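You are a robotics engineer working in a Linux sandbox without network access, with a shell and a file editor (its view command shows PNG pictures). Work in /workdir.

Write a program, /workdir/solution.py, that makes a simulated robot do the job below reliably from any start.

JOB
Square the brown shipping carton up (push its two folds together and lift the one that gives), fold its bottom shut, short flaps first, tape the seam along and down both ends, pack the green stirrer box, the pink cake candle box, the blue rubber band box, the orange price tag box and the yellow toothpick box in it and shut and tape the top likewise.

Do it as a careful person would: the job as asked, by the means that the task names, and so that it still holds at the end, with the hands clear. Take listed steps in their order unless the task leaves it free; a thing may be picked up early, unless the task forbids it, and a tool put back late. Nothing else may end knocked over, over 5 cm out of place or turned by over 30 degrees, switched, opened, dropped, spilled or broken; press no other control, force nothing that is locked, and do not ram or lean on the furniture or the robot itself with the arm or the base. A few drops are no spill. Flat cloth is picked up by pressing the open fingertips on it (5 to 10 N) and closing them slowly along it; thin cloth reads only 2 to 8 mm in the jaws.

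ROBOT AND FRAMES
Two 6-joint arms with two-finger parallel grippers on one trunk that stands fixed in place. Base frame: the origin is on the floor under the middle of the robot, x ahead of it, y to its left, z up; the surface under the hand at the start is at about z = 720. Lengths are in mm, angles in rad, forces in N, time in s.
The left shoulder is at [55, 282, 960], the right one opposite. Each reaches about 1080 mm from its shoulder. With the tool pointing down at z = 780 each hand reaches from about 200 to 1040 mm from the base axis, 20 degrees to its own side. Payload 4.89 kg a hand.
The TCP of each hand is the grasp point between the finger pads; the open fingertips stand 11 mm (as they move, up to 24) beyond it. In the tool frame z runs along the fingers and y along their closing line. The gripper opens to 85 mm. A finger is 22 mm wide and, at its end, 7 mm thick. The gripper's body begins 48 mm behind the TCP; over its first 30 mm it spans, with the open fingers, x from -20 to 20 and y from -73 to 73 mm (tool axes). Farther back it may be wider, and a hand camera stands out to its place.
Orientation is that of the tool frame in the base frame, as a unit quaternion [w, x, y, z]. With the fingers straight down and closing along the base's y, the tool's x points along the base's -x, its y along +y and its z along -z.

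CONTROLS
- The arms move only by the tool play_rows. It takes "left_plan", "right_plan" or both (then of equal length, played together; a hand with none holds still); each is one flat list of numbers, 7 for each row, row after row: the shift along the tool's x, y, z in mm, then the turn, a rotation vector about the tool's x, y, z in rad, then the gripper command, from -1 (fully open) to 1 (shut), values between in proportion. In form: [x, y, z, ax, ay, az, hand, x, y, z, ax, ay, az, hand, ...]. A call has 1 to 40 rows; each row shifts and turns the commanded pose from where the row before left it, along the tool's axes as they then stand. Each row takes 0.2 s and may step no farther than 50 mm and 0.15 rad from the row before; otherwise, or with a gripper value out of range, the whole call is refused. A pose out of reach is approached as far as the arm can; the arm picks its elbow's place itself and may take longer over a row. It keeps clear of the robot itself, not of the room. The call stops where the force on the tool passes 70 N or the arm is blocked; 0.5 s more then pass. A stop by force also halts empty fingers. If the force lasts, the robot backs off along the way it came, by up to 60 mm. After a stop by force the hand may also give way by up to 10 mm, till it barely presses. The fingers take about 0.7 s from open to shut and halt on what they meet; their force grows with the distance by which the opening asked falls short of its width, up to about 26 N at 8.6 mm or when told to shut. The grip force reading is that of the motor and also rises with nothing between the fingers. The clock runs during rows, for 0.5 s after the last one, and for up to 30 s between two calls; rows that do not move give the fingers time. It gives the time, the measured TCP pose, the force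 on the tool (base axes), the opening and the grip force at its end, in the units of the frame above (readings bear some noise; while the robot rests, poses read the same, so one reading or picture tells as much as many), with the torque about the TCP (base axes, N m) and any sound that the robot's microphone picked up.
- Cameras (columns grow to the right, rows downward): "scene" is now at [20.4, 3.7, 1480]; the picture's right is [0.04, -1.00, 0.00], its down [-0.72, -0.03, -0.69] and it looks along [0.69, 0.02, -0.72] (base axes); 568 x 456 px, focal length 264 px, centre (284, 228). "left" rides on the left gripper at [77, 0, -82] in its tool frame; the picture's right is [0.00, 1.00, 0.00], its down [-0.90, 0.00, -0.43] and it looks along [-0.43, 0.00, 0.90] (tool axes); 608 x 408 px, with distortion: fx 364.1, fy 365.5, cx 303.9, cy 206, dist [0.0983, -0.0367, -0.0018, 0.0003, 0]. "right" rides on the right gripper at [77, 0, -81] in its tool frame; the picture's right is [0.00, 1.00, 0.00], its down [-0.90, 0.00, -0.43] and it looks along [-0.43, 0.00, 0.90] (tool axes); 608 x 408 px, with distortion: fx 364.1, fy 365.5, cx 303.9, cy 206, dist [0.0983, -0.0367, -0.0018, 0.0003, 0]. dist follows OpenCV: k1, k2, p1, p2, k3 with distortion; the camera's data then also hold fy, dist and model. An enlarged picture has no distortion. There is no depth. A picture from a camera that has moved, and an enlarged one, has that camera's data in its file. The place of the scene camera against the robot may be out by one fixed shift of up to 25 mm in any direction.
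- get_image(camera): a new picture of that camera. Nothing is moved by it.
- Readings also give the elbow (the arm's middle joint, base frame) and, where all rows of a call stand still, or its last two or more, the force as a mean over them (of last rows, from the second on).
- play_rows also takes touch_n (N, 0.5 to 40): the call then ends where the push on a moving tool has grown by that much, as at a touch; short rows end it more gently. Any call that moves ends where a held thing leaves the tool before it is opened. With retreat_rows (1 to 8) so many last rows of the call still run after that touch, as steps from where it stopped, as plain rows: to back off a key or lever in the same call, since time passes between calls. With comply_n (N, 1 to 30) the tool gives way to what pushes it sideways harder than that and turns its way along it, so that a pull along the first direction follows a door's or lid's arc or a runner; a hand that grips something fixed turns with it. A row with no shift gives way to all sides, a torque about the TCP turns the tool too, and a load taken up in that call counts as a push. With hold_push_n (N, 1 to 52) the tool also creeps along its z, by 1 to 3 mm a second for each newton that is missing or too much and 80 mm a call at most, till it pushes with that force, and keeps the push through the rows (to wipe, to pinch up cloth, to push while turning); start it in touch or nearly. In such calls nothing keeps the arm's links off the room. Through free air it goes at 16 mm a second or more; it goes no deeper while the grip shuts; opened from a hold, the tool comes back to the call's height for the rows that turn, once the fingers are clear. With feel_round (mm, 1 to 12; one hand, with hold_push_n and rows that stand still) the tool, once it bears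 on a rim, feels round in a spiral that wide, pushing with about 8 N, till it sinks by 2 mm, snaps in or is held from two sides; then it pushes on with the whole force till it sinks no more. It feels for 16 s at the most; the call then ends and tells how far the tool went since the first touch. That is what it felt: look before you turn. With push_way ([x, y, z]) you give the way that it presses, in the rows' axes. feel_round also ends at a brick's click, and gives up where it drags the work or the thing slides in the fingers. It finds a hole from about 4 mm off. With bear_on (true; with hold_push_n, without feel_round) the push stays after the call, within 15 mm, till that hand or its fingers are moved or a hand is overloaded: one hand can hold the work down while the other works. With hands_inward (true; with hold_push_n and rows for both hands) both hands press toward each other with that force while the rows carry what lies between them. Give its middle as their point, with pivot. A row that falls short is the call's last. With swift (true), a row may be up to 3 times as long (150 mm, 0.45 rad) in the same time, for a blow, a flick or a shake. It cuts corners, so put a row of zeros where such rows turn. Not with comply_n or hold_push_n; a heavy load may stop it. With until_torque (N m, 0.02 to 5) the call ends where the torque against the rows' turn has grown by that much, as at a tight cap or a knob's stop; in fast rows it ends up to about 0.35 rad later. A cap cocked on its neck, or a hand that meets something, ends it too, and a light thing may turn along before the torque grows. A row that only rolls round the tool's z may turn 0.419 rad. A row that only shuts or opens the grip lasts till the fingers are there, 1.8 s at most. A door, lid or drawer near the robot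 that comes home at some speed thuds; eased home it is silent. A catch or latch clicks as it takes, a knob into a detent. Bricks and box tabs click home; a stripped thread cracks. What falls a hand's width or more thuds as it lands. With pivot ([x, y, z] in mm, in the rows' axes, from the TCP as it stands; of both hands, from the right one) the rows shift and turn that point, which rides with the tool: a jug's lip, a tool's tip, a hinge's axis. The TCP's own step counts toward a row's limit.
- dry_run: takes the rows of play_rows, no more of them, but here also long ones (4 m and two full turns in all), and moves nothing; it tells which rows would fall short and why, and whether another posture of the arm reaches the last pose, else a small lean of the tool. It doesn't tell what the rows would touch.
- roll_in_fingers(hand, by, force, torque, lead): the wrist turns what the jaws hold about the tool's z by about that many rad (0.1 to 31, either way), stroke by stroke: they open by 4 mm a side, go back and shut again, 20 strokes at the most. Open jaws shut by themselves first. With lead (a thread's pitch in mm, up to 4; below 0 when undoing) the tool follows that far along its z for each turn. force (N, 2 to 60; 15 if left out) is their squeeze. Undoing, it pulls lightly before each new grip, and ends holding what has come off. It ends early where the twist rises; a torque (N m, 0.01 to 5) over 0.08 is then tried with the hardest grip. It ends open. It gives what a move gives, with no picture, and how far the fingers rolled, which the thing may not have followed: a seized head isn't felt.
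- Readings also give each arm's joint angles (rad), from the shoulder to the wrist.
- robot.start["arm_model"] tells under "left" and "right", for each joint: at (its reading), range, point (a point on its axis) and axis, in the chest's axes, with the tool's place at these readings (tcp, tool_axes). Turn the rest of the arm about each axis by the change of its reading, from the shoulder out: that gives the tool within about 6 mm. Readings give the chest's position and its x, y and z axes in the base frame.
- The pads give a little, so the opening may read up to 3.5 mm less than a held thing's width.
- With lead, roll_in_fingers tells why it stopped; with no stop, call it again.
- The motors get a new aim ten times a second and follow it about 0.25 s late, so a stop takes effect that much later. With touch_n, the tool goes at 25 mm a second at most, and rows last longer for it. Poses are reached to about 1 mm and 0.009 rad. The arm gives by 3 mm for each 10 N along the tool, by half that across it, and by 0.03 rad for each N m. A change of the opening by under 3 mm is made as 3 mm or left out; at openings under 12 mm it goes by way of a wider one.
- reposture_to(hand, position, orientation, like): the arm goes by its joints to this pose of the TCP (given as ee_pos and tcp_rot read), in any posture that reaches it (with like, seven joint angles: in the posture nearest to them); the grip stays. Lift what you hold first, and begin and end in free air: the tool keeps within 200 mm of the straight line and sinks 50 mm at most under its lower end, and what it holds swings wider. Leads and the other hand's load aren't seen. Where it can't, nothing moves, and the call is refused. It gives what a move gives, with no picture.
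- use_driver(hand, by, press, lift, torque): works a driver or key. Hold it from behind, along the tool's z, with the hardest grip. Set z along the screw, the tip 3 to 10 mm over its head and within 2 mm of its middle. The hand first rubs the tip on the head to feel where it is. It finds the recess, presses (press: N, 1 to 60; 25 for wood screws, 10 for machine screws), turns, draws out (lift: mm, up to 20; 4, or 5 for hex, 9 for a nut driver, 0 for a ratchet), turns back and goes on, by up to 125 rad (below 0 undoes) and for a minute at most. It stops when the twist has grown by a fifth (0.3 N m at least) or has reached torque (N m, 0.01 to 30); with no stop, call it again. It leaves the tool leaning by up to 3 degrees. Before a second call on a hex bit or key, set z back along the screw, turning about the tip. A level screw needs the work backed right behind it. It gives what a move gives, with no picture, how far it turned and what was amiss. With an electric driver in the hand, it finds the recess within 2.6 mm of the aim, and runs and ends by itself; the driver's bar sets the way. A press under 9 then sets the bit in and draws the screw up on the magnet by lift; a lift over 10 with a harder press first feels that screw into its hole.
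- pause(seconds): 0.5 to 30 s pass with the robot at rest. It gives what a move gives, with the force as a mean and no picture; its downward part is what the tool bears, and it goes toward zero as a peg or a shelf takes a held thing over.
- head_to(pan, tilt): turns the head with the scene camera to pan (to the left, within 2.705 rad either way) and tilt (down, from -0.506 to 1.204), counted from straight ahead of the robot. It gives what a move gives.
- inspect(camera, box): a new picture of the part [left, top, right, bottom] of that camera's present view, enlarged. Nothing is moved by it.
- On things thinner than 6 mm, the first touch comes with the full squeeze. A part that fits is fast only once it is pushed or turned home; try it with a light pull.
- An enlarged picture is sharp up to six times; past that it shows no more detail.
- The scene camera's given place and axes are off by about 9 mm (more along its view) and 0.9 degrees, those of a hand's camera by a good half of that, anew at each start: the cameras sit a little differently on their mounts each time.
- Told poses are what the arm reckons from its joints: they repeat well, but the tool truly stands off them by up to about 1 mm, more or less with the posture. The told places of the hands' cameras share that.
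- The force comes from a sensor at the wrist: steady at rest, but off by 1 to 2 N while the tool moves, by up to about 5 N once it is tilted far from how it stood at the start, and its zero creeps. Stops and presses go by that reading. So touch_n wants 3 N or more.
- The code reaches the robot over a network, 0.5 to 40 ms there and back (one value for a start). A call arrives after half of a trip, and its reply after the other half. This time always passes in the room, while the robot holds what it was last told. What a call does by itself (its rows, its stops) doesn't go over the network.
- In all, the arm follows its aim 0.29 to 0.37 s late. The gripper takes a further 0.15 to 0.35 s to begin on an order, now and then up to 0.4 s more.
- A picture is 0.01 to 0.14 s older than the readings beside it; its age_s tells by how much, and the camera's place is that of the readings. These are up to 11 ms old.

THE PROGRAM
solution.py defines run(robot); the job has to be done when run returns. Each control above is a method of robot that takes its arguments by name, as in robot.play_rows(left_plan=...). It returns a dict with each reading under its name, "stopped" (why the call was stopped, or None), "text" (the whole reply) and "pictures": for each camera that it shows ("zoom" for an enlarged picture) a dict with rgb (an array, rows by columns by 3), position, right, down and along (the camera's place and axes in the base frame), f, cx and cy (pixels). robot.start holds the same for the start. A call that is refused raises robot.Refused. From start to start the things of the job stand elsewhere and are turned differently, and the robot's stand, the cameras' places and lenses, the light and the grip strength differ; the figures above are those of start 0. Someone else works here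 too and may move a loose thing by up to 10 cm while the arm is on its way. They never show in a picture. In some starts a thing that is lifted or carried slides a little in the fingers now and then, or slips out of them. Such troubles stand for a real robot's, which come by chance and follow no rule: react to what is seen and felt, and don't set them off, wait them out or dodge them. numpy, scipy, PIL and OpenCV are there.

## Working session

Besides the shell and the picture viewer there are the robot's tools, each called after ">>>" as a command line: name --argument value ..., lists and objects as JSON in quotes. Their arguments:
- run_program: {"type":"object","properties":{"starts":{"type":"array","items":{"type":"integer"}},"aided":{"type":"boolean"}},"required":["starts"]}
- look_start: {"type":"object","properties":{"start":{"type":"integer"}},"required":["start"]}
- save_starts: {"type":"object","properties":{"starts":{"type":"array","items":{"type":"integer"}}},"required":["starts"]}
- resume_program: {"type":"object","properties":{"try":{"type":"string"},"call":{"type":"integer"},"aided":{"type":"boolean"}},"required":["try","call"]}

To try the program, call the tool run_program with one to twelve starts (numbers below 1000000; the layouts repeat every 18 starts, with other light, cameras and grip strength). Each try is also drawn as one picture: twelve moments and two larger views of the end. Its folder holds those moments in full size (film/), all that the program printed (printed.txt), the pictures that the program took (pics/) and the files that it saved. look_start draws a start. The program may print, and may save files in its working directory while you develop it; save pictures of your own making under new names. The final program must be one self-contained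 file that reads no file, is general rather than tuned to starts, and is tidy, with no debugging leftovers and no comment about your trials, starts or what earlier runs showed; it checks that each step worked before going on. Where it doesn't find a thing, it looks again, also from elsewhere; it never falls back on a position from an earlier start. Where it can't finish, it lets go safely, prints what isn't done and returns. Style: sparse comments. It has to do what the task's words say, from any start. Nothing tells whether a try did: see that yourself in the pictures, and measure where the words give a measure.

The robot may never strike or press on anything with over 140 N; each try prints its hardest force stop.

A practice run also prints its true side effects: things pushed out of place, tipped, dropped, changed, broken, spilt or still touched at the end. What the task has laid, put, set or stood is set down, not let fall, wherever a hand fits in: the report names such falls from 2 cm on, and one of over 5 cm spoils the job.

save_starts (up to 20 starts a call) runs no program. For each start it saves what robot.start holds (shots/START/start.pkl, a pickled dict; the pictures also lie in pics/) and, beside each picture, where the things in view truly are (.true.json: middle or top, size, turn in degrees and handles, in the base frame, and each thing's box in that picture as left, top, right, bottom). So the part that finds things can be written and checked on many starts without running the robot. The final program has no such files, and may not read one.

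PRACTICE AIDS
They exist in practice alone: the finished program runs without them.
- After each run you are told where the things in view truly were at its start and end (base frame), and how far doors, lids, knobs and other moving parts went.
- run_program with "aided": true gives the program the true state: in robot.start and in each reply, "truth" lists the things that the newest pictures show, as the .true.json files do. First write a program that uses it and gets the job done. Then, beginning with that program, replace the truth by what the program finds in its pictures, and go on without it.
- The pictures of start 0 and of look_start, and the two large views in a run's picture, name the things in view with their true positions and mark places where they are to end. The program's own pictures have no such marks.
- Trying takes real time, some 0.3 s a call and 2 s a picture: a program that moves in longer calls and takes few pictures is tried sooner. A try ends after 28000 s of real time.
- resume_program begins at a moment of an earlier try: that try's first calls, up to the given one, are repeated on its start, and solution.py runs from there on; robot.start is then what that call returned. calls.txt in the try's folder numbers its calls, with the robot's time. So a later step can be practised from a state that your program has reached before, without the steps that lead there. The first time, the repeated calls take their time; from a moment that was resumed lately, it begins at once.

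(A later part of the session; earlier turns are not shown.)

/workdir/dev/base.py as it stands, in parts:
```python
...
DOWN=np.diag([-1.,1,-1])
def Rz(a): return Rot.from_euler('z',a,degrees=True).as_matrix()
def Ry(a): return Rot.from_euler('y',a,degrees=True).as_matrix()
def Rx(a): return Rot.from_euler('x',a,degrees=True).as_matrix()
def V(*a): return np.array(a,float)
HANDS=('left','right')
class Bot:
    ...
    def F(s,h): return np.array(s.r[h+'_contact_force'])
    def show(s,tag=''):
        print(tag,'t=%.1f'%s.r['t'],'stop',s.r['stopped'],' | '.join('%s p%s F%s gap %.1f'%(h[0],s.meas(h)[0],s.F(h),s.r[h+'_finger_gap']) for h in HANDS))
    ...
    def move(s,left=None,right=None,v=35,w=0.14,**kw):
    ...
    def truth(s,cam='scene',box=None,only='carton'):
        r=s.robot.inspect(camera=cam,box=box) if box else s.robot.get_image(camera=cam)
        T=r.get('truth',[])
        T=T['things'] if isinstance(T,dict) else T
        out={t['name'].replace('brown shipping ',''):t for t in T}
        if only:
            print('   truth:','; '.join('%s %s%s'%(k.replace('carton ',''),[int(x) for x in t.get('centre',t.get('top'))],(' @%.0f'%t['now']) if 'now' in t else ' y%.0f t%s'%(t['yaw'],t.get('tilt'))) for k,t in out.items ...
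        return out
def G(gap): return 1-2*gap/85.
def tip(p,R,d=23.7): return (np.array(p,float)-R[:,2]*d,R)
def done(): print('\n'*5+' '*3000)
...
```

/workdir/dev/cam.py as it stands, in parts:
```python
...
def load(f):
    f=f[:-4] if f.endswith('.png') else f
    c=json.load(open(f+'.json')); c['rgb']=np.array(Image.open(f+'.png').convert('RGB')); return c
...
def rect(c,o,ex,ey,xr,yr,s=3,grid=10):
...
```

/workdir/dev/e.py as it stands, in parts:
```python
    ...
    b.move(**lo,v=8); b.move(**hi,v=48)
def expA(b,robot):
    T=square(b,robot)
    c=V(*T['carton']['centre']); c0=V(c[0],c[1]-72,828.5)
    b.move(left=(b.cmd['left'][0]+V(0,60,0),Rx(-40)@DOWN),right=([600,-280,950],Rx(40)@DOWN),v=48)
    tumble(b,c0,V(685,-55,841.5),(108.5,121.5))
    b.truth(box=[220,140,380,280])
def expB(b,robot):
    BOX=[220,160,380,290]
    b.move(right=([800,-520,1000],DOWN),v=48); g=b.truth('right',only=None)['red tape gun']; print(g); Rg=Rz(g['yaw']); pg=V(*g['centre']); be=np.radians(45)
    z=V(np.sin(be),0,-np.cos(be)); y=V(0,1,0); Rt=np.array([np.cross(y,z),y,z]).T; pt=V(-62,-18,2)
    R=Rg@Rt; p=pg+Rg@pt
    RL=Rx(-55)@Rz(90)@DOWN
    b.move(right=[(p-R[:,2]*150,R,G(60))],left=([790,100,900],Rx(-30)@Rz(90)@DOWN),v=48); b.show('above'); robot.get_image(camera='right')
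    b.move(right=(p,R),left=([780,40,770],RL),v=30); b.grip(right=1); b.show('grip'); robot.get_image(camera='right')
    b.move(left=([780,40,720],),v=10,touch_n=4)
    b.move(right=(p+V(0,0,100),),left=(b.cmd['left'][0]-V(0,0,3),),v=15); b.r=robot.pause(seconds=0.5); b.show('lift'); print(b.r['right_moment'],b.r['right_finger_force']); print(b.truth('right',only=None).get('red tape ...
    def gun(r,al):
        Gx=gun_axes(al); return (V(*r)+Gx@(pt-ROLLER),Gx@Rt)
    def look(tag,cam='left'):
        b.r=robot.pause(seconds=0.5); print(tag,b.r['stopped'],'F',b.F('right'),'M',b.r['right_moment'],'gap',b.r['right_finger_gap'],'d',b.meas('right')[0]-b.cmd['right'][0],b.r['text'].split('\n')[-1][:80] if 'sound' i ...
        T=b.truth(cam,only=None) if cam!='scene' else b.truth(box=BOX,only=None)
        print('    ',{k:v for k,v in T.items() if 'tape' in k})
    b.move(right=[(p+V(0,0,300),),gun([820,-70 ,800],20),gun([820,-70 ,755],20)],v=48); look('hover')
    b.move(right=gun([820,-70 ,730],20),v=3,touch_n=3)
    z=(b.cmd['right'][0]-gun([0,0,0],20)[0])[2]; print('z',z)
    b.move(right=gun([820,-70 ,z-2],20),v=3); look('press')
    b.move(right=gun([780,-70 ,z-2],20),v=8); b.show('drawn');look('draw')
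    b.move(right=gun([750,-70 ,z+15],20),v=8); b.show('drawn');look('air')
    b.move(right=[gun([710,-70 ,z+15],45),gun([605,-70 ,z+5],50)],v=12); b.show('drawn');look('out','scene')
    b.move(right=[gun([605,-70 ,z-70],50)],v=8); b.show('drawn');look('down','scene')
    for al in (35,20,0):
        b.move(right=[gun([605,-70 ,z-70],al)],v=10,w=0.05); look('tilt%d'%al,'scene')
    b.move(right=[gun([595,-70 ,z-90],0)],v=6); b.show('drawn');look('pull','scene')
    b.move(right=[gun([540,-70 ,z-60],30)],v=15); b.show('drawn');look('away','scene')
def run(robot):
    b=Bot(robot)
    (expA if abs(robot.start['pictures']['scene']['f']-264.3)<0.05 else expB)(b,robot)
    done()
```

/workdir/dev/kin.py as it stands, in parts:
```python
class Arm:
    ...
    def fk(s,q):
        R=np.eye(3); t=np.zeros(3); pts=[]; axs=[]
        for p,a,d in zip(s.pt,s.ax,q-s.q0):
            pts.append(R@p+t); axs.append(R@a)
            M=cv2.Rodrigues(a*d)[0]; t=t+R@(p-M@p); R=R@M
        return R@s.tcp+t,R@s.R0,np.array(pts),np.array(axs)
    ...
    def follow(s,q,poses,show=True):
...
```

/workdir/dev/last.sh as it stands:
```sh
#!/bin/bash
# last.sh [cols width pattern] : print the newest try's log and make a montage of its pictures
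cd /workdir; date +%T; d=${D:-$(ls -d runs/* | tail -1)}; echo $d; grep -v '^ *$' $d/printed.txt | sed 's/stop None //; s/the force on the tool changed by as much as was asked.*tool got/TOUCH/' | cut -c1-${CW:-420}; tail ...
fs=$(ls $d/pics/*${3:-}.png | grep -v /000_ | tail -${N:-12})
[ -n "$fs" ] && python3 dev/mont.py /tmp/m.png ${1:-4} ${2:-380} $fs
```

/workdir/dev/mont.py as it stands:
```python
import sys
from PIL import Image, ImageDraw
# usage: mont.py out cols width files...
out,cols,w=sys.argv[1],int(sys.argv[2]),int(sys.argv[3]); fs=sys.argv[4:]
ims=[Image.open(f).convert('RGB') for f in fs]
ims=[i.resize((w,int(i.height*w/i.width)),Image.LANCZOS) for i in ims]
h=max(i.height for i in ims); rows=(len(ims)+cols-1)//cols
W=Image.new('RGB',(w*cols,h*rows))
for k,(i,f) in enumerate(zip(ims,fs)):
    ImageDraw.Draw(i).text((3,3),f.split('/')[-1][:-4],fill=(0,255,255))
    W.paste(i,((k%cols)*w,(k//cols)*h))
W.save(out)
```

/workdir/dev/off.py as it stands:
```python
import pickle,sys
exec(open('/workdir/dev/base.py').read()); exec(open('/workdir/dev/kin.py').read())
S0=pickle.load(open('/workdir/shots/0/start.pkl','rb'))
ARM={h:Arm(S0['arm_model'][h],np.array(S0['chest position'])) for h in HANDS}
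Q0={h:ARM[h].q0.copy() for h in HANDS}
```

View /workdir/runs/011_start13/film.png

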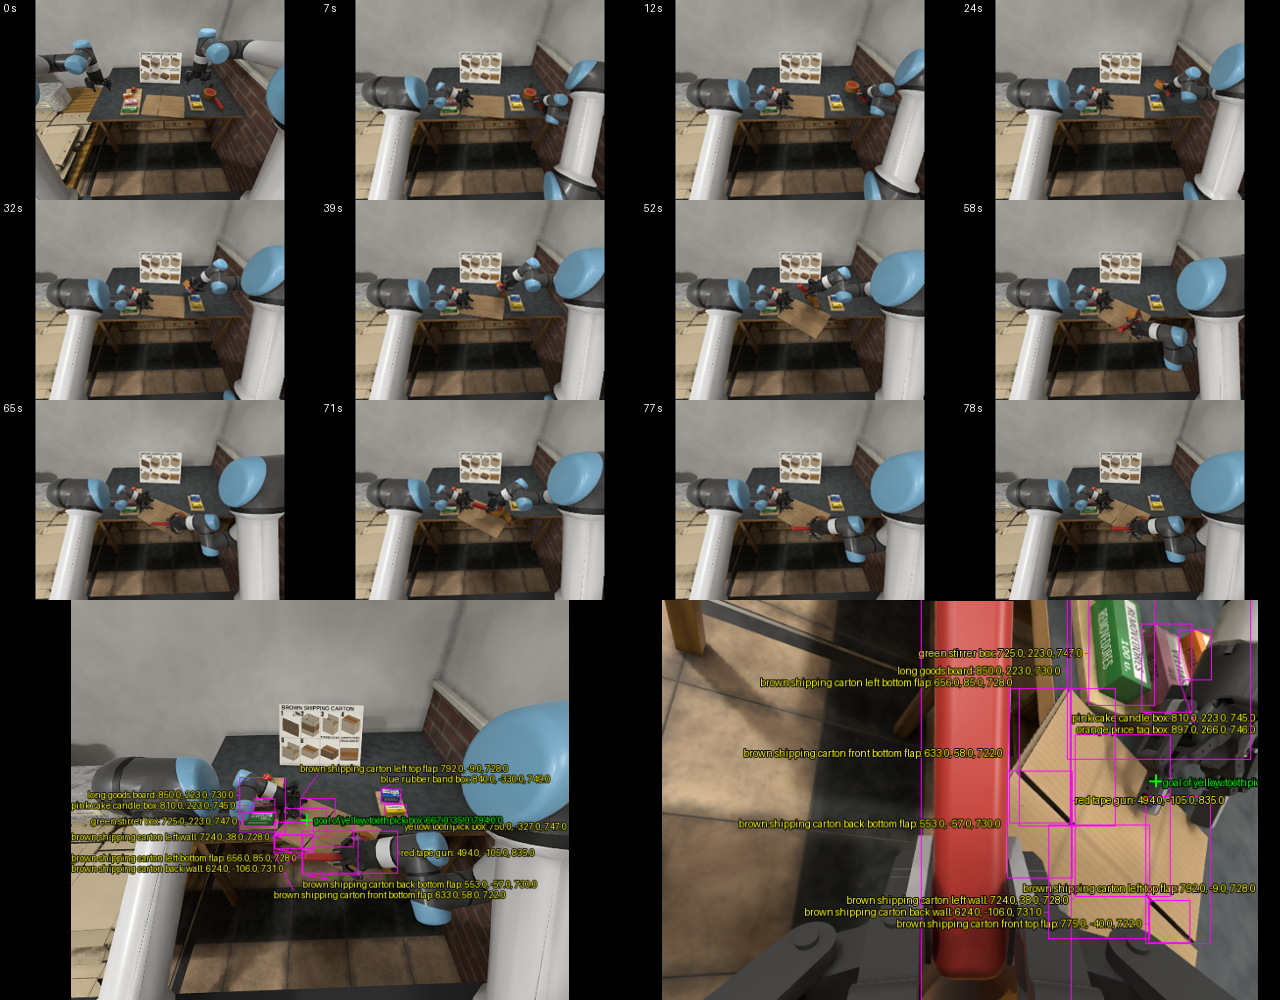

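```bash
cd /workdir; cat > /tmp/t.py <<'E'
exec(open('/workdir/dev/off.py').read())
be=np.radians(45);z=V(np.sin(be),0,-np.cos(be)); y=V(0,1,0); Rt=np.array([np.cross(y,z),y,z]).T
R=Rz(4)@Rt
A=ARM['right']
q=A.follow(Q0['right'],[([800,-520,1000],DOWN),([708.7,-514.5,890.7],Rz(4)@Ry(-36)@DOWN),([682,-512,857],R),([788.5,-505,749],R),([788,-503,831],R),([788,-503,850],R)])
print(A.fk(q)[2])
print(Ry(-45)@DOWN,Rt)
E
python3 /tmp/t.py; python3 dev/mont.py /tmp/m.png 2 850 runs/011_start13/film/0{0,1,2,3}_*.png
```

```text
  q [-0.31, 0.62, 1.11, 1.73, 1.57, -0.31] err 0.0 margin 1.08 step 0.05 w1 [ 665 -609 1242] w2 [ 704 -489 1242]
  q [-0.47, 0.43, 2.06, 3.05, 1.27, -0.45] err 0.0 margin 0.80 step 0.20 w1 [ 433 -599 1033] w2 [ 490 -486 1033]
  q [-0.52, 0.53, 2.21, 3.44, 1.17, -0.44] err 0.0 margin 0.65 step 0.20 w1 [ 381 -595  964] w2 [ 444 -485  964]
  q [-0.41, 0.91, 1.87, 3.5, 1.24, -0.35] err 0.0 margin 0.70 step 0.07 w1 [ 498 -603  853] w2 [ 549 -487  853]
  q [-0.41, 0.73, 1.9, 3.36, 1.24, -0.35] err 0.0 margin 0.96 step 0.06 w1 [ 498 -601  935] w2 [ 548 -485  935]
  q [-0.41, 0.69, 1.9, 3.32, 1.24, -0.35] err 0.0 margin 0.96 step 0.04 w1 [ 498 -601  954] w2 [ 548 -485  954]
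[[  60.  -420.   960.1]
 [ 114.8 -293.4  960.1]
 [ 310.  -520.5 1288.9]
 [ 498.2 -601.8  954.7]
 [ 548.6 -485.3  954.8]
 [ 687.8 -510.   950.4]]
[[-0.7  0.   0.7]
 [ 0.   1.   0. ]
 [-0.7  0.  -0.7]] [[-0.7  0.   0.7]
 [ 0.   1.   0. ]
 [-0.7  0.  -0.7]]
```

View /tmp/m.png

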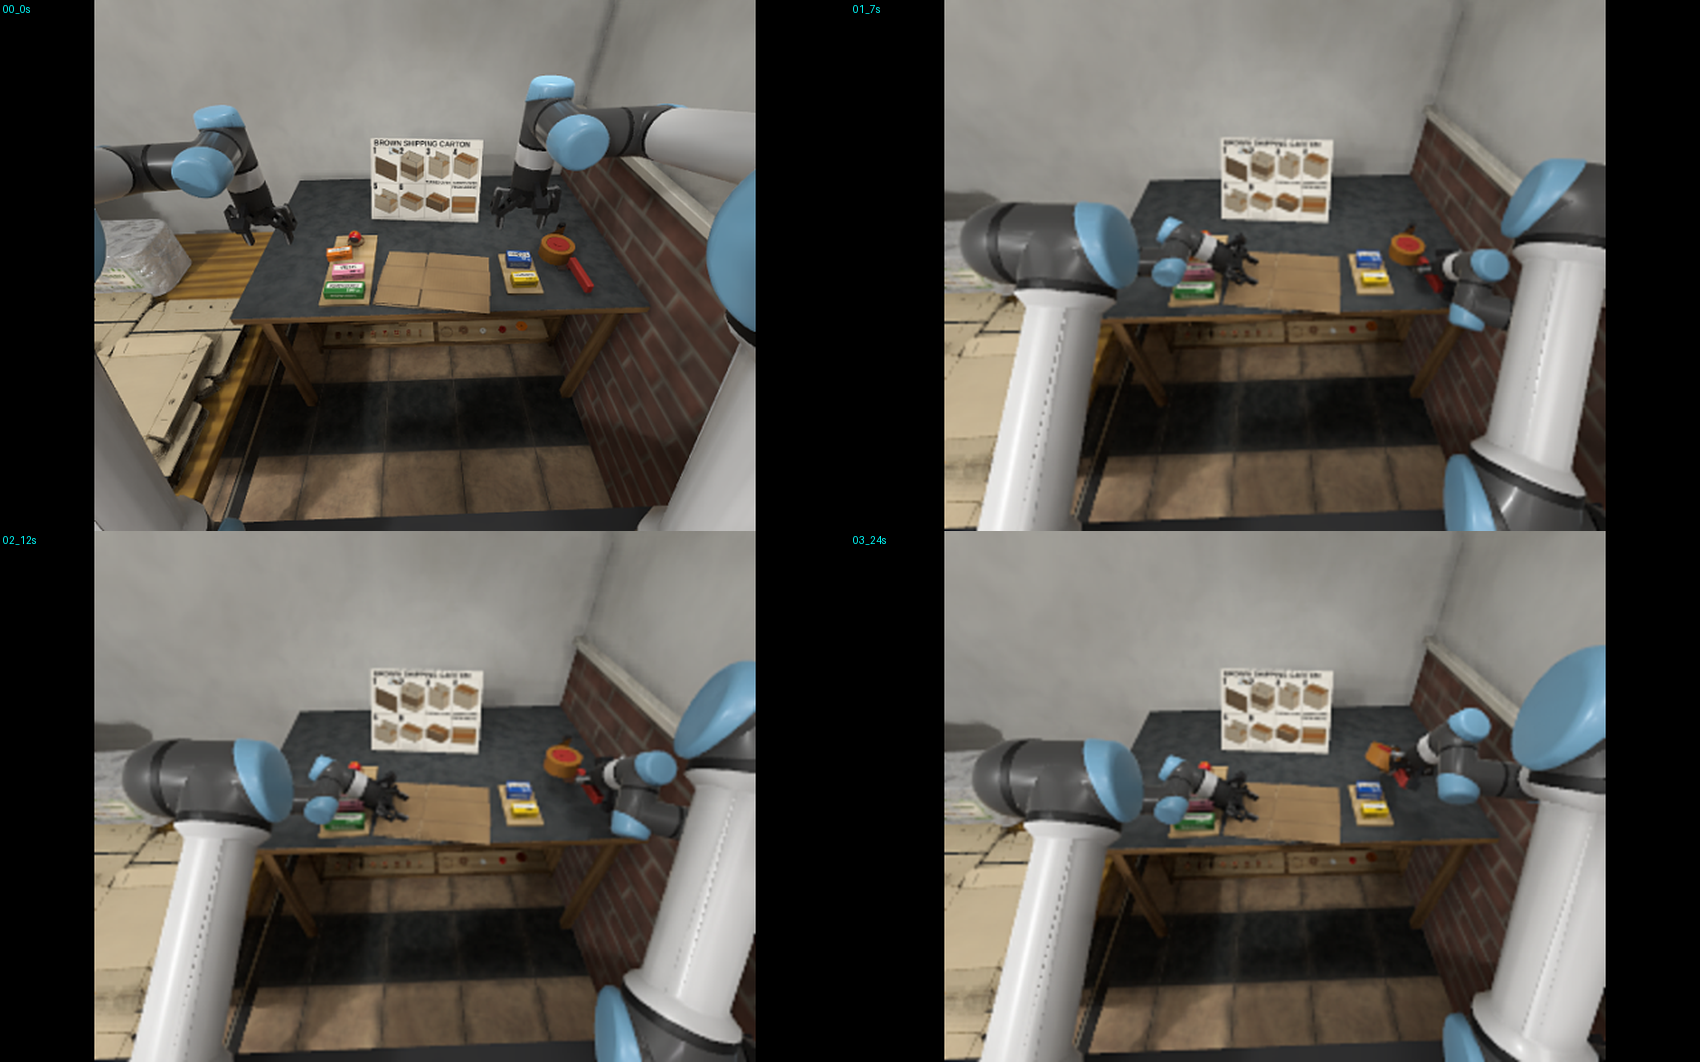

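```bash
cd /workdir; cat > /tmp/t2.py <<'E'
import sys; sys.path.insert(0,'dev')
from cam import *
import glob
ims=[]
for s in (13,15,0):
    f=glob.glob('shots/%d/pics/*scene.png'%s)[0]; c=load(f)
    a=rect(c,[0,0,0],[0,-1,0],[1,0,0],(500,1000),(300,1200),s=0.6,grid=20)
    b=rect(c,[0,0,720],[0,-1,0],[1,0,0],(500,1000),(400,1300),s=0.6,grid=20)
    d=rect(c,[0,-740,0],[-1,0,0],[0,0,1],(-1500,-500),(400,1300),s=0.6,grid=20)
    ims.append(np.hstack([a,b,d]))
Image.fromarray(np.vstack(ims)).save('/tmp/m.png')
E
python3 /tmp/t2.py; grep -E 'start|gun' /tmp/starts.txt | cut -c1-70 | paste -s | sed 's/== start/\n/g' | awk '{print $1, $(NF-6),$(NF-5),$NF}' | paste -s
```

```text
awk: cmd. line:1: (FILENAME=- FNR=1) fatal: attempt to access field -6
```

View /tmp/m.png

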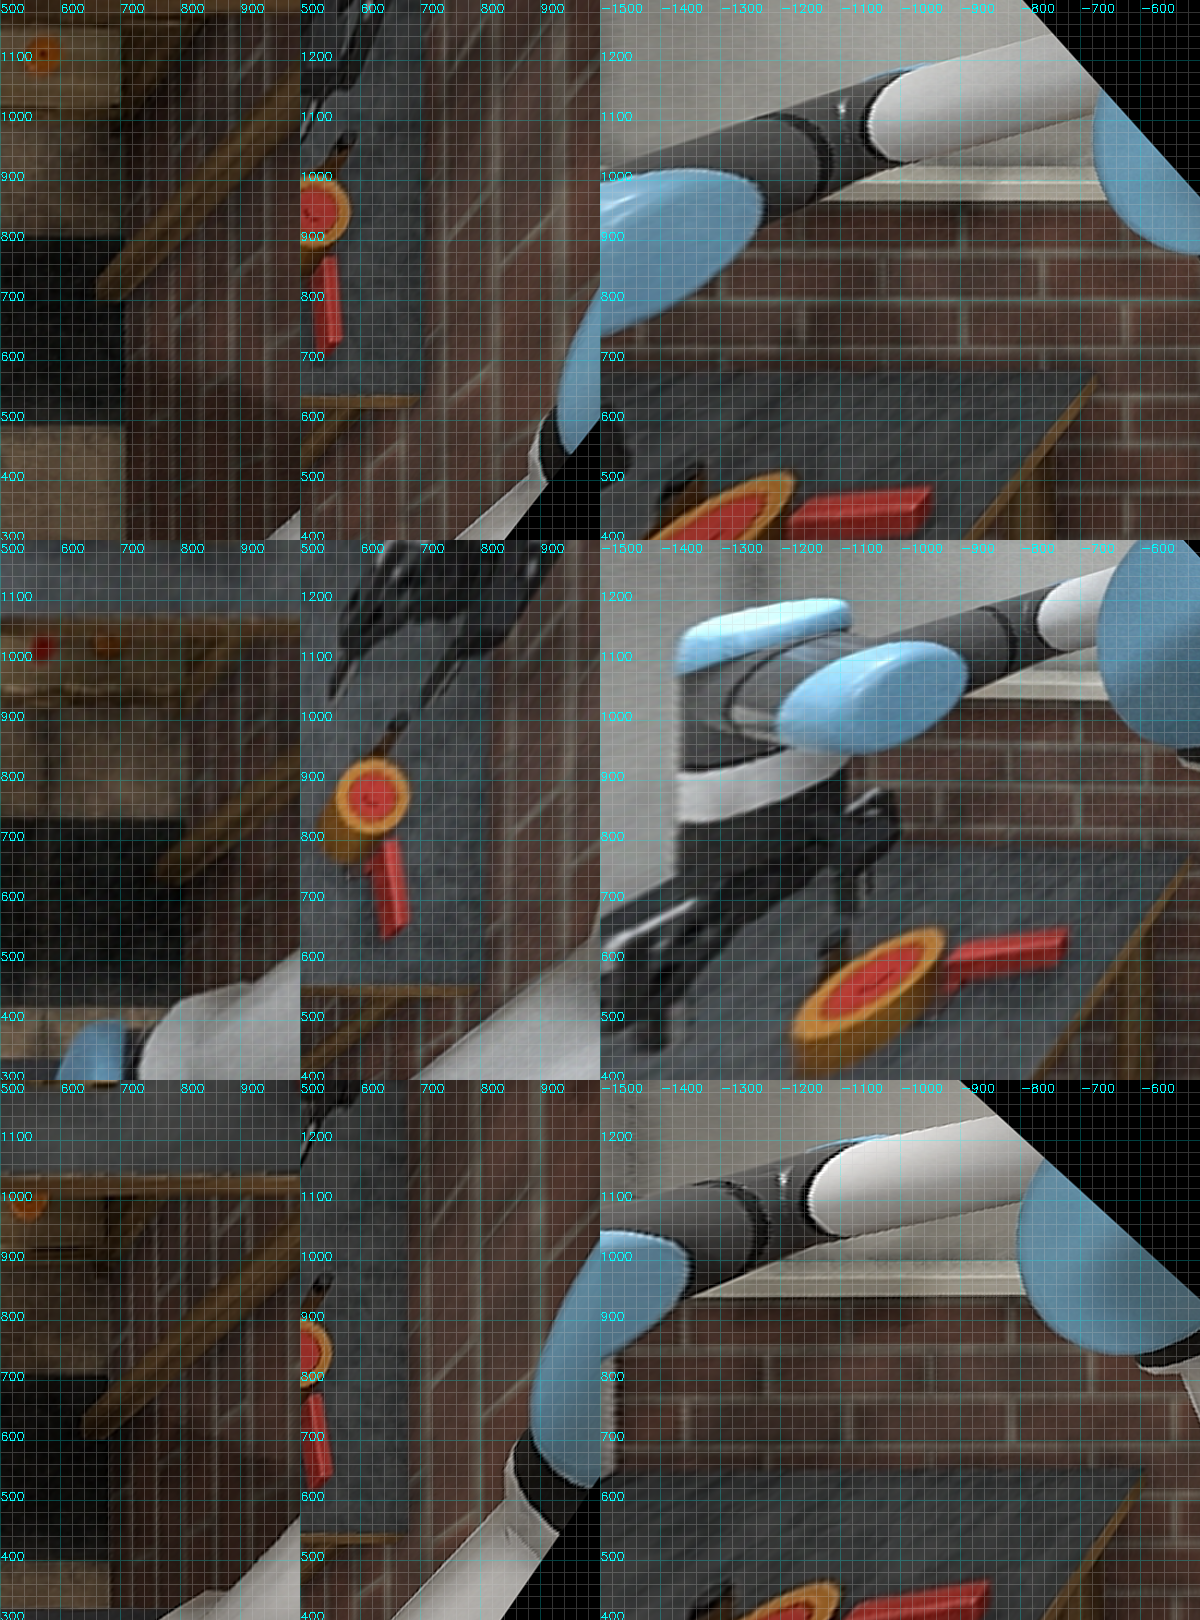

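```bash
cd /workdir
cp dev/e.py dev/e_flip.py; python3 - <<'E'
s=open('/workdir/dev/e_flip.py').read()
a=s.index('def expA'); b=s.index('def expB'); c=s.index('def run')
A='''
def flapT(b,tag):
    T=b.truth(box=[220,140,380,280],only=None)
    print(tag,'  ',T['carton']['centre'],T['carton']['yaw'],'; '.join('%s %.0f'%(k[7:],t['now']) for k,t in T.items() if 'now' in t))
def expA(b,robot):
    O=V(682.5,-55,0); Q=Rz(1); zs=889; zl=893
    print([t for k,t in b.truth(box=[220,140,380,280],only=None).items() if 'bottom flap' in k])
    def short(side,phi,lean,rho=50,off=0):
        a=np.radians(phi); c=V(side*(105-rho*np.sin(a)+(3.5+off)*np.cos(a)),0,zs+rho*np.cos(a)+(3.5+off)*np.sin(a))
        R=Q@Ry(side*lean)@DOWN
        return tip(O+Q@c-side*R[:,0]*11,R)
    def both(phi,**k): return dict(left=short(-1,phi,30,**k),right=short(1,phi,0,**k))
    def go(phis,v=20):
        P=[both(p) for p in phis]; b.move(**{h:[p[h] for p in P] for h in HANDS},v=v); b.show('phi %d'%phis[-1])
    P=both(0,rho=110,off=12); b.move(**{h:[(b.cmd[h][0]+V(0,0,80),None,1),P[h]] for h in HANDS},v=48); b.show('above')
    b.move(**both(0,off=12),v=30)
    go(range(0,46,9)); flapT(b,'45'); go(range(54,91,9)); flapT(b,'90')
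    go(range(81,8,-9)); flapT(b,'back')
    go(range(18,136,9)); flapT(b,'135'); go([140,145]); flapT(b,'145')
    go(range(135,44,-9)); flapT(b,'back')
    b.r=robot.pause(seconds=3); flapT(b,'3s')
    def long(side,phi,lean=25,rho=50,off=0):
        a=np.radians(phi); c=V(0,side*(70-rho*np.sin(a)+(3.5+off)*np.cos(a)),zl+rho*np.cos(a)+(3.5+off)*np.sin(a))
        R=Q@Rx(-side*lean)@Rz(side*90)@DOWN
        return tip(O+Q@c+R[:,0]*11,R)
    b.move(left=(b.cmd['left'][0]+V(0,0,90),),right=(b.cmd['right'][0]+V(0,0,90),),v=48)
    b.move(left=long(1,0,40,rho=110,off=15),right=long(-1,0,40,rho=110,off=15),v=48)
    b.move(left=long(1,0,40,off=15),right=long(-1,0,40,off=15),v=30)
    def gol(phis):
        b.move(left=[long(1,p,40,rho=42) for p in phis],right=[long(-1,p,40,rho=42) for p in phis],v=15); b.show('long %d'%phis[-1]); flapT(b,'long')
    gol(range(0,21,5)); gol(range(25,46,5))
    if np.linalg.norm(b.F('left'))>15: return
    gol(range(54,91,9)); gol(range(81,8,-9))
'''
B=s[b:c]
B=B.replace("b.move(right=([800,-520,1000],DOWN),v=48)","b.move(right=([800,-440,1000],DOWN),v=48)")
B=B.replace("R=Rg@Rt; p=pg+Rg@pt","R=Rz(-15)@Rg@Rt; p=pg+Rg@pt")
B=B.replace("(p-R[:,2]*150,R,G(60))","(p+V(-30,80,130),R),(p+V(-30,0,55),R)")
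B=B.replace("(p+V(0,0,100),),left","(p+V(0,0,55),),left").replace("[(p+V(0,0,300),),","[(p+V(0,80,75),),(p+V(0,150,200),),").replace("look('hover')","b.show('hover'); look('hover')")
B=B.replace("RL=Rx(-55)@Rz(90)@DOWN","RL=Rx(-40)@Rz(90)@DOWN").replace("[780,40,770]","[790,60,770]").replace("[780,40,720]","[790,60,710]").replace("V(0,0,3),),v=15","V(0,0,6),),v=15")
B=B.replace("def look(tag,cam='left')","def look(tag,cam='scene')").replace("print('    ',{k:v for k,v in T.items() if 'tape' in k})","print('    ',[(k,v.get('centre'),v.get('yaw'),v.get('tilt')) for k,v in T.items() if 'tape' in k or k=='carton'])")
open('/workdir/dev/e.py','w').write(s[:a]+A+B+'''def run(robot):
    b=Bot(robot)
    (expA if b.r['t']>1 else expB)(b,robot)
    done()
''')
E
cat dev/base.py dev/e.py > solution.py
```

```text
(no output)
```

>>> resume_program --try "011_start0" --call 29 --aided true

```text
start 0: the program ran to its end; ended at 82 s after 28 calls; force stops 0; side effects: none; picture: runs/012_start0/film.png
truly, at the start (base frame, mm): brown shipping carton middle [739.0, 10.0, 722.0], turned -96.0 degrees; green stirrer box middle [625.0, 222.0, 747.0], turned -92.0 degrees; brown shipping carton inside top [695.0, 14.0, 793.0], turned -96.0 degrees; pink cake candle box middle [710.0, 222.0, 745.0], turned -86.0 degrees; blue rubber band box middle [755.0, -306.0, 749.0], turned -96.0 degrees; orange price tag box middle [792.0, 222.0, 746.0], turned -93.0 degrees; yellow toothpick box middle [665.0, -302.0, 747.0], turned -90.0 degrees; long goods board middle [750.0, 222.0, 730.0], turned -90.0 degrees; short goods board middle [713.0, -304.0, 726.0], turned -93.0 degrees; brown shipping carton right bottom flap middle [640.0, -156.0, 724.0],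 turned to -0.0 degrees (shut 90.0, open 0.0); brown shipping carton back wall middle [726.0, -129.0, 731.0], turned to 178.0 degrees (shut 90.0, open 0.0); brown shipping carton back bottom flap middle [640.0, -121.0, 731.0], turned to 0.0 degrees (shut 90.0, open 0.0); rubber ball middle [875.0, 222.0, 754.0], turned -90.0 degrees; brown shipping carton back top flap middle [812.0, -138.0, 731.0], turned to 0.0 degrees (shut 90.0, open 0.0); brown shipping carton left bottom flap middle [661.0, 53.0, 728.0], turned to 0.0 degrees (shut 90.0, open 0.0); brown shipping carton left wall middle [743.0, 45.0, 728.0], turned to 2.0 degrees (shut 90.0, open 0.0)
truly, at the end (base frame, mm): brown shipping carton middle [676.0, 23.0, 841.0], turned 178.0 degrees; green stirrer box middle [625.0, 222.0, 747.0], turned -92.0 degrees; brown shipping carton inside top [673.0, -49.0, 886.0], turned 178.0 degrees; pink cake candle box middle [710.0, 222.0, 745.0], turned -86.0 degrees; blue rubber band box middle [755.0, -306.0, 749.0], turned -96.0 degrees; orange price tag box middle [792.0, 222.0, 746.0], turned -93.0 degrees; yellow toothpick box middle [665.0, -302.0, 747.0], turned -90.0 degrees; brown shipping carton front bottom flap middle [675.0, 0.0, 919.0], turned to 40.5 degrees (shut 90.0, open 0.0); brown shipping carton back bottom flap middle [669.0, -98.0, 920.0], turned to 38.9 degrees (shut 90.0, open 0.0); brown shipping carton left bottom flap middle [743.0, -51.0, 888.0], turned to 91.0 degrees (shut 90.0, open 0.0); brown shipping carton back wall middle [668.0, -120.0, 841.0], turned to 91.3 degrees (shut 90.0, open 0.0); brown shipping carton right bottom flap middle [601.0, -47.0, 890.0], turned to 86.9 degrees (shut 90.0, open 0.0); brown shipping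 carton left wall middle [779.0, -53.0, 841.0], turned to 88.7 degrees (shut 90.0, open 0.0); brown shipping carton right wall middle [565.0, -45.0, 841.0], turned to 88.7 degrees (shut 90.0, open 0.0); brown shipping carton front top flap middle [676.0, 23.0, 755.0], turned to 0.8 degrees (shut 90.0, open 0.0); brown shipping carton back top flap middle [668.0, -120.0, 755.0], turned to 1.1 degrees (shut 90.0, open 0.0)
truly, parts that move: brown shipping carton right bottom flap turns from 90 (shut) to 0 (open) degrees: -0 at the start, -0 to 148.8 on the way, 86.9 at the end; brown shipping carton back wall turns from 90 (shut) to 0 (open) degrees: 178 at the start, 45.6 to 178 on the way, 91.3 at the end; brown shipping carton back bottom flap turns from 90 (shut) to 0 (open) degrees: 0 at the start, -1.5 to 80.3 on the way, 38.9 at the end; brown shipping carton back top flap turns from 90 (shut) to 0 (open) degrees: 0 at the start, 0 to 1.6 on the way, 1.1 at the end; brown shipping carton left bottom flap turns from 90 (shut) to 0 (open) degrees: 0 at the start, 0 to 172 on the way, 91 at the end; brown shipping carton left wall turns from 90 (shut) to 0 (open) degrees: 2 at the start, 2 to 134.4 on the way, 88.7 at the end; brown shipping carton front bottom flap turns from 90 (shut) to 0 (open) degrees: 0 at the start, -1.5 to 82.7 on the way, 40.5 at the end; brown shipping carton front top flap turns from 90 (shut) to 0 (open) degrees: 0 at the start, 0 to 1.9 on the way, 0.8 at the end
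```

>>> run_program --starts '[13]' --aided true

```text
start 13: the program ran to its end; ended at 55 s after 45 calls; force stops 0; side effects: order carton left is still touched; order carton left bottom is still touched; tape gun is still touched; picture: runs/013_start13/film.png
truly, at the start (base frame, mm): brown shipping carton middle [792.0, 17.0, 722.0], turned -99.0 degrees; green stirrer box middle [725.0, 222.0, 747.0], turned -92.0 degrees; brown shipping carton inside top [748.0, 24.0, 793.0], turned -99.0 degrees; pink cake candle box middle [810.0, 222.0, 745.0], turned -86.0 degrees; blue rubber band box middle [840.0, -330.0, 749.0], turned -95.0 degrees; orange price tag box middle [897.0, 265.0, 746.0], turned -80.0 degrees; yellow toothpick box middle [750.0, -327.0, 747.0], turned -89.0 degrees; brown shipping carton right bottom flap middle [682.0, -142.0, 724.0], turned to -0.0 degrees (shut 90.0, open 0.0); brown shipping carton back bottom flap middle [684.0, -107.0, 731.0], turned to 0.0 degrees (shut 90.0, open 0.0); brown shipping carton right wall middle [763.0, -156.0, 724.0], turned to 2.0 degrees (shut 90.0, open 0.0); long goods board middle [850.0, 222.0, 730.0], turned -90.0 degrees; brown shipping carton back wall middle [769.0, -121.0, 731.0], turned to 178.0 degrees (shut 90.0, open 0.0); short goods board middle [798.0, -329.0, 726.0], turned -92.0 degrees; brown shipping carton right top flap middle [845.0, -169.0, 724.0], turned to -0.0 degrees (shut 90.0, open 0.0); brown shipping carton back top flap middle [854.0, -135.0, 731.0], turned to 0.0 degrees (shut 90.0, open 0.0); brown shipping carton left bottom flap middle [716.0, 65.0, 728.0], turned to 0.0 degrees (shut 90.0, open 0.0)
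truly, at the end (base frame, mm): brown shipping carton middle [801.0, 22.0, 722.0], turned -93.0 degrees; green stirrer box middle [725.0, 222.0, 747.0], turned -92.0 degrees; brown shipping carton inside top [757.0, 24.0, 793.0], turned -93.0 degrees; pink cake candle box middle [810.0, 222.0, 745.0], turned -86.0 degrees; blue rubber band box middle [840.0, -330.0, 749.0], turned -95.0 degrees; orange price tag box middle [897.0, 265.0, 746.0], turned -80.0 degrees; yellow toothpick box middle [750.0, -327.0, 747.0], turned -89.0 degrees; brown shipping carton left wall middle [803.0, 57.0, 728.0], turned to 2.0 degrees (shut 90.0, open 0.0); brown shipping carton left bottom flap middle [721.0, 61.0, 728.0], turned to 0.4 degrees (shut 90.0, open 0.0); red tape gun middle [508.0, -67.0, 840.0], turned 0.0 degrees; brown shipping carton front bottom flap middle [715.0, 26.0, 722.0], turned to 0.0 degrees (shut 90.0, open 0.0); brown shipping carton left top flap middle [886.0, 52.0, 728.0], turned to 0.0 degrees (shut 90.0, open 0.0); brown shipping carton front top flap middle [888.0, 17.0, 722.0], turned to 0.0 degrees (shut 90.0, open 0.0); long goods board middle [850.0, 222.0, 730.0], turned -90.0 degrees; brown shipping carton back wall middle [794.0, -118.0, 731.0], turned to 178.0 degrees (shut 90.0, open 0.0); brown shipping carton back bottom flap middle [708.0, -113.0, 730.0], turned to 0.5 degrees (shut 90.0, open 0.0)
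truly, parts that move: brown shipping carton right bottom flap turns from 90 (shut) to 0 (open) degrees: -0 at the start, -0 to -0 on the way, -0 at the end; brown shipping carton back bottom flap turns from 90 (shut) to 0 (open) degrees: 0 at the start, 0 to 0.8 on the way, 0.5 at the end; brown shipping carton right wall turns from 90 (shut) to 0 (open) degrees: 2 at the start, 2 to 2 on the way, 2 at the end; brown shipping carton back wall turns from 90 (shut) to 0 (open) degrees: 178 at the start, 178 to 178 on the way, 178 at the end; brown shipping carton right top flap turns from 90 (shut) to 0 (open) degrees: -0 at the start, -0 to -0 on the way, -0 at the end; brown shipping carton back top flap turns from 90 (shut) to 0 (open) degrees: 0 at the start, 0 to 0 on the way, 0 at the end; brown shipping carton left bottom flap turns from 90 (shut) to 0 (open) degrees: 0 at the start, 0 to 0.4 on the way, 0.4 at the end; brown shipping carton left wall turns from 90 (shut) to 0 (open) degrees: 2 at the start, 2 to 2 on the way, 2 at the end
```

```bash
cd /workdir; CW=1200 D=runs/012_start0 dev/last.sh 6 300 | sed 's/bottom flap/bf/g; s/top flap/tf/g; s/gap 0.0//g'; cp /tmp/m.png /tmp/m2.png; D=runs/013_start13 N=12 dev/last.sh 4 450
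```

```text
16:49:30
runs/012_start0
[{'name': 'brown shipping carton front bf', 'centre': [683.0, 17.0, 928.0], 'handles': [[717.0, 17.0, 955.0]], 'moves': 'turns', 'axis': [1.0, 0.02, 0.0], 'pivot': [683.0, 17.0, 892.0], 'now': 0.1, 'shut_open': [90.0, 0.0]}, {'name': 'brown shipping carton back bf', 'centre': [682.0, -127.0, 928.0], 'handles': [[648.0, -128.0, 955.0]], 'moves': 'turns', 'axis': [-1.0, -0.02, 0.0], 'pivot': [682.0, -127.0, 892.0], 'now': -0.0, 'shut_open': [90.0, 0.0]}, {'name': 'brown shipping carton left bf', 'centre': [789.0, -53.0, 924.0], 'handles': [[789.0, -75.0, 951.0]], 'moves': 'turns', 'axis': [-0.01, -1.0, 0.0], 'pivot': [789.0, -53.0, 888.0], 'now': 0.0, 'shut_open': [90.0, 0.0]}, {'name': 'brown shipping carton right bf', 'centre': [576.0, -57.0, 924.0], 'handles': [[576.0, -35.0, 951.0]], 'moves': 'turns', 'axis': [0.01, 1.0, 0.0], 'pivot': [576.0, -57.0, 888.0], 'now': 0.0, 'shut_open': [90.0, 0.0]}]
above t=50.7 l p[ 540.2  -56.8 1015.5] F[-0.7  1.9 -0.2]  | r p[ 813.9  -51.9 1023.2] F[0.4 0.2 0.2] 
phi 45 t=53.5 l p[587.2 -56.6 943.7] F[-4.8  0.5  1.4]  | r p[765.9 -52.8 952.5] F[5.1 0.7 0.7] 
45    [684.0, 17.0, 841.0] -179.0 right bf 42; left bf 41; right wall 87; front bf 0; left wall 87; back bf -0; back wall 93; right tf 0; left tf 0
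phi 90 t=55.2 l p[604.6 -56.8 912.2] F[-3.2  1.6  5.8]  | r p[747.8 -52.4 918.6] F[2.8 0.2 3. ] 
90    [684.0, 17.0, 841.0] -179.0 left bf 85; right bf 97; right wall 87; left wall 87; front bf -1; back bf -1; back wall 93; right tf 0; left tf 0
phi 9 t=57.6 l p[560.2 -57.  955.6] F[ 0.3  1.6 -0.4]  | r p[793.6 -52.4 963.3] F[ 0.1 -0.1 -0.3] 
back    [684.0, 17.0, 841.0] -179.0 left bf 42; right bf 48; right wall 87; left wall 87; front bf -1; back bf -1; back wall 93; right tf 0; left tf 0
phi 135 t=61.1 l p[596.  -56.9 878.4] F[ 6.   1.3 13.2]  | r p[758.6 -52.3 881.8] F[-2.2  0.4  3.2] 
135    [682.0, 15.0, 842.0] -179.0 right bf 147; left bf 155; right wall 87; left wall 87; front bf -2; back wall 93; back bf -2; right tf 0; left tf 0
phi 145 t=62.2 l p[592.3 -56.9 874.1] F[15.4  1.5 15.2]  | r p[763.4 -51.7 876.3] F[-10.5  -0.1   5.6] 
145    [677.0, 16.0, 845.0] -179.0 right bf 149; left bf 172; left wall 87; right wall 87; back wall 93; left tf 0; right tf 0; back bf -2; front bf -2
phi 45 t=65.0 l p[588.4 -56.5 942.9] F[-1.2  1.3 -1.1]  | r p[764.7 -52.9 951.1] F[ 0.6  0.  -0.6] 
back    [677.0, 16.0, 841.0] 180.0 right bf 82; left bf 91; right wall 87; back bf -1; left wall 87; front bf -1; back wall 93; right tf 0; left tf 0
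3s    [677.0, 16.0, 841.0] 180.0 right bf 82; left bf 91; right wall 87; back bf -1; left wall 87; front bf -1; back wall 93; right tf 0; left tf 0
long 20 t=76.1 l p[682.   15.  959.8] F[-0.7 13.4 -0.4]  | r p[ 684.4 -124.4  960.1] F[  1.  -11.3  -0.3] 
long    [678.0, 21.0, 841.0] 177.0 front bf 28; back bf 23; left bf 91; back wall 90; right bf 83; left wall 90; right wall 90; front tf 1; back tf 0
long 45 t=77.8 l p[681.8  -3.7 952.3] F[-2.1  4.8  1.2]  | r p[ 683.3 -106.2  952.4] F[ 1.9 -4.8  2.4] 
long    [676.0, 24.0, 841.0] 178.0 back bf 39; front bf 48; left bf 91; right bf 86; back wall 91; left wall 89; right wall 89; back tf 0; front tf 2
long 90 t=79.5 l p[681.3 -20.4 925.1] F[-1.5  1.6  5.1]  | r p[683.8 -89.6 925.9] F[ 3.9 -0.3  6.7] 
long    [676.0, 22.0, 841.0] 178.0 front bf 83; back bf 80; left bf 91; back wall 91; right bf 89; left wall 89; right wall 89; back tf 2; front tf 0
long 9 t=81.9 l p[681.1  18.5 960.6] F[-0.4 -0.1 -0.7]  | r p[ 683.5 -127.7  960.8] F[ 0.8  0.8 -0.4] 
long    [676.0, 23.0, 841.0] 178.0 front bf 40; back bf 39; left bf 91; back wall 91; right bf 87; left wall 89; right wall 89; front tf 1; back tf 1
57 82.0 s inspect
16:49:31
runs/013_start13
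{'name': 'red tape gun', 'centre': [849.0, -483.0, 749.0], 'size': [307.0, 125.0, 58.0], 'yaw': 4.0, 'tilt': 0, 'foot_top_z': [720.0, 778.0], 'handles': [[757.0, -508.0, 749.0]]}
above t=6.3 l p[789.9  99.5 899.7] F[ 0.8 -1.2  0. ] gap 85.3 | r p[ 758.8 -504.7  805.2] F[0.8 2.2 0. ] gap 85.3
grip t=11.1 l p[789.5  59.3 769.8] F[ 0.8 -1.6 -0.3] gap 85.3 | r p[ 788.4 -505.2  752.1] F[2.3 1.8 3.6] gap 21.9
lift t=15.6 l p[789.2  59.5 744.2] F[-1.2 -1.4 11.4] gap 85.6 | r p[ 787.5 -505.1  806.6] F[ 1.3  1.6 -4.2] gap 21.9
[-0.23, 0.48, -0.2] 26.4
{'name': 'red tape gun', 'centre': [850.0, -500.0, 801.0], 'size': [307.0, 125.0, 58.0], 'yaw': -11.0, 'tilt': 3, 'foot_top_z': [764.0, 838.0], 'handles': [[755.0, -500.0, 806.0]]}
hover t=20.1 l p[789.3  59.5 744.2] F[-0.9 -1.7 10.9] gap 85.6 | r p[779.6 -72.6 959.2] F[-2.1  0.9 -3.5] gap 21.9
hover None F [-1.9  2.  -3.7] M [-0.24, 0.01, -0.27] gap 21.9 d [-1.5 -0.4  2.3] 
     [('carton', [792.0, 17.0, 722.0], -99.0, 0), ('red tape gun', [817.0, -67.0, 909.0], 10.0, 93)]
z 743.3568970119834
press None F [-2.3  1.5  3. ] M [-0.14, -0.14, -0.19] gap 21.9 d [-0.2 -1.1  2. ] 
     [('carton', [792.0, 17.0, 722.0], -99.0, 0), ('red tape gun', [818.0, -68.0, 895.0], 9.0, 93)]
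drawn t=26.6 l p[789.2  59.6 744.6] F[ 1.4 -1.3  1. ] gap 85.3 | r p[740.8 -73.  945.5] F[-1.   1.   2.5] gap 21.9
draw None F [-1.1  1.2  2.6] M [-0.15, -0.39, -0.18] gap 21.9 d [-0.1 -1.   1.8] 
     [('carton', [792.0, 17.0, 722.0], -99.0, 0), ('red tape gun', [779.0, -68.0, 895.0], 9.0, 93)]
drawn t=29.2 l p[789.2  59.6 744.6] F[ 1.  -1.5  1.6] gap 85.3 | r p[710.9 -71.6 959.9] F[-1.4  1.4 -4.1] gap 21.9
air None F [-1.6  1.4 -3.9] M [-0.17, 0.02, -0.2] gap 21.9 d [-0.1 -0.1 -0.8] 
     [('carton', [792.0, 17.0, 722.0], -99.0, 0), ('red tape gun', [748.0, -67.0, 909.0], 9.0, 93)]
drawn t=35.2 l p[789.3  59.7 744.6] F[ 0.3 -1.1  2. ] gap 85.3 | r p[470.1 -71.3 903.9] F[-1.5  1.8 -4.1] gap 21.9
out None F [-1.3  1.9 -4.5] M [-0.12, 0.17, -0.28] gap 21.9 d [ 0.4  0.7 -0.1] 
     [('carton', [792.0, 17.0, 722.0], -99.0, 0), ('red tape gun', [528.0, -66.0, 878.0], 4.0, 92)]
drawn t=38.8 l p[789.3  59.6 744.6] F[ 1.  -1.2  1.9] gap 85.3 | r p[470.7 -71.8 828.6] F[-1.2  1.6 -3.9] gap 21.9
down None F [-1.3  1.7 -4. ] M [-0.15, 0.23, -0.24] gap 21.9 d [ 0.6  0.2 -0.3] 
     [('carton', [792.0, 17.0, 722.0], -99.0, 0), ('red tape gun', [528.0, -66.0, 803.0], 4.0, 92)]
tilt35 None F [-2.   1.5 -3.9] M [-0.17, 0.11, -0.29] gap 21.9 d [ 0.3  0.7 -0.5] 
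     [('carton', [792.0, 17.0, 722.0], -99.0, 0), ('red tape gun', [565.0, -66.0, 819.0], 6.0, 93)]
tilt20 None F [-1.6  1.3 -4. ] M [-0.16, 0.06, -0.2] gap 21.9 d [ 1.   0.4 -0.7] 
     [('carton', [792.0, 17.0, 722.0], -99.0, 0), ('red tape gun', [605.0, -66.0, 824.0], 9.0, 93)]
tilt0 None F [-9.5  1.3 12.4] M [-0.11, 0.57, -0.2] gap 22.4 d [-1.7  0.3  5.7] 
     [('carton', [801.0, 22.0, 722.0], -93.0, 0), ('red tape gun', [652.0, -69.0, 822.0], 173.0, 90)]
drawn t=50.1 l p[788.9  59.5 744.9] F[ 1.  -1.6  0.1] gap 85.3 | r p[625.9 -72.  869.1] F[-13.3  -0.8  27.4] gap 23.2
pull None F [-13.7  -1.   28.2] M [0.17, 1.01, 0.09] gap 22.7 d [-1.7  0.  12.1] 
     [('carton', [801.0, 22.0, 722.0], -93.0, 0), ('red tape gun', [641.0, -68.0, 816.0], 170.0, 91)]
drawn t=54.0 l p[789.6  59.6 744.7] F[ 0.8 -0.7  2.7] gap 85.3 | r p[466.7 -71.1 876. ] F[-1.2  1.5 -3.9] gap 21.9
away None F [-1.1  1.3 -4.1] M [-0.14, 0.11, -0.18] gap 21.9 d [0.6 0.7 0.3] 
     [('carton', [801.0, 22.0, 722.0], -93.0, 0), ('red tape gun', [508.0, -67.0, 840.0], 0.0, 90)]
45 55.0 s inspect
```

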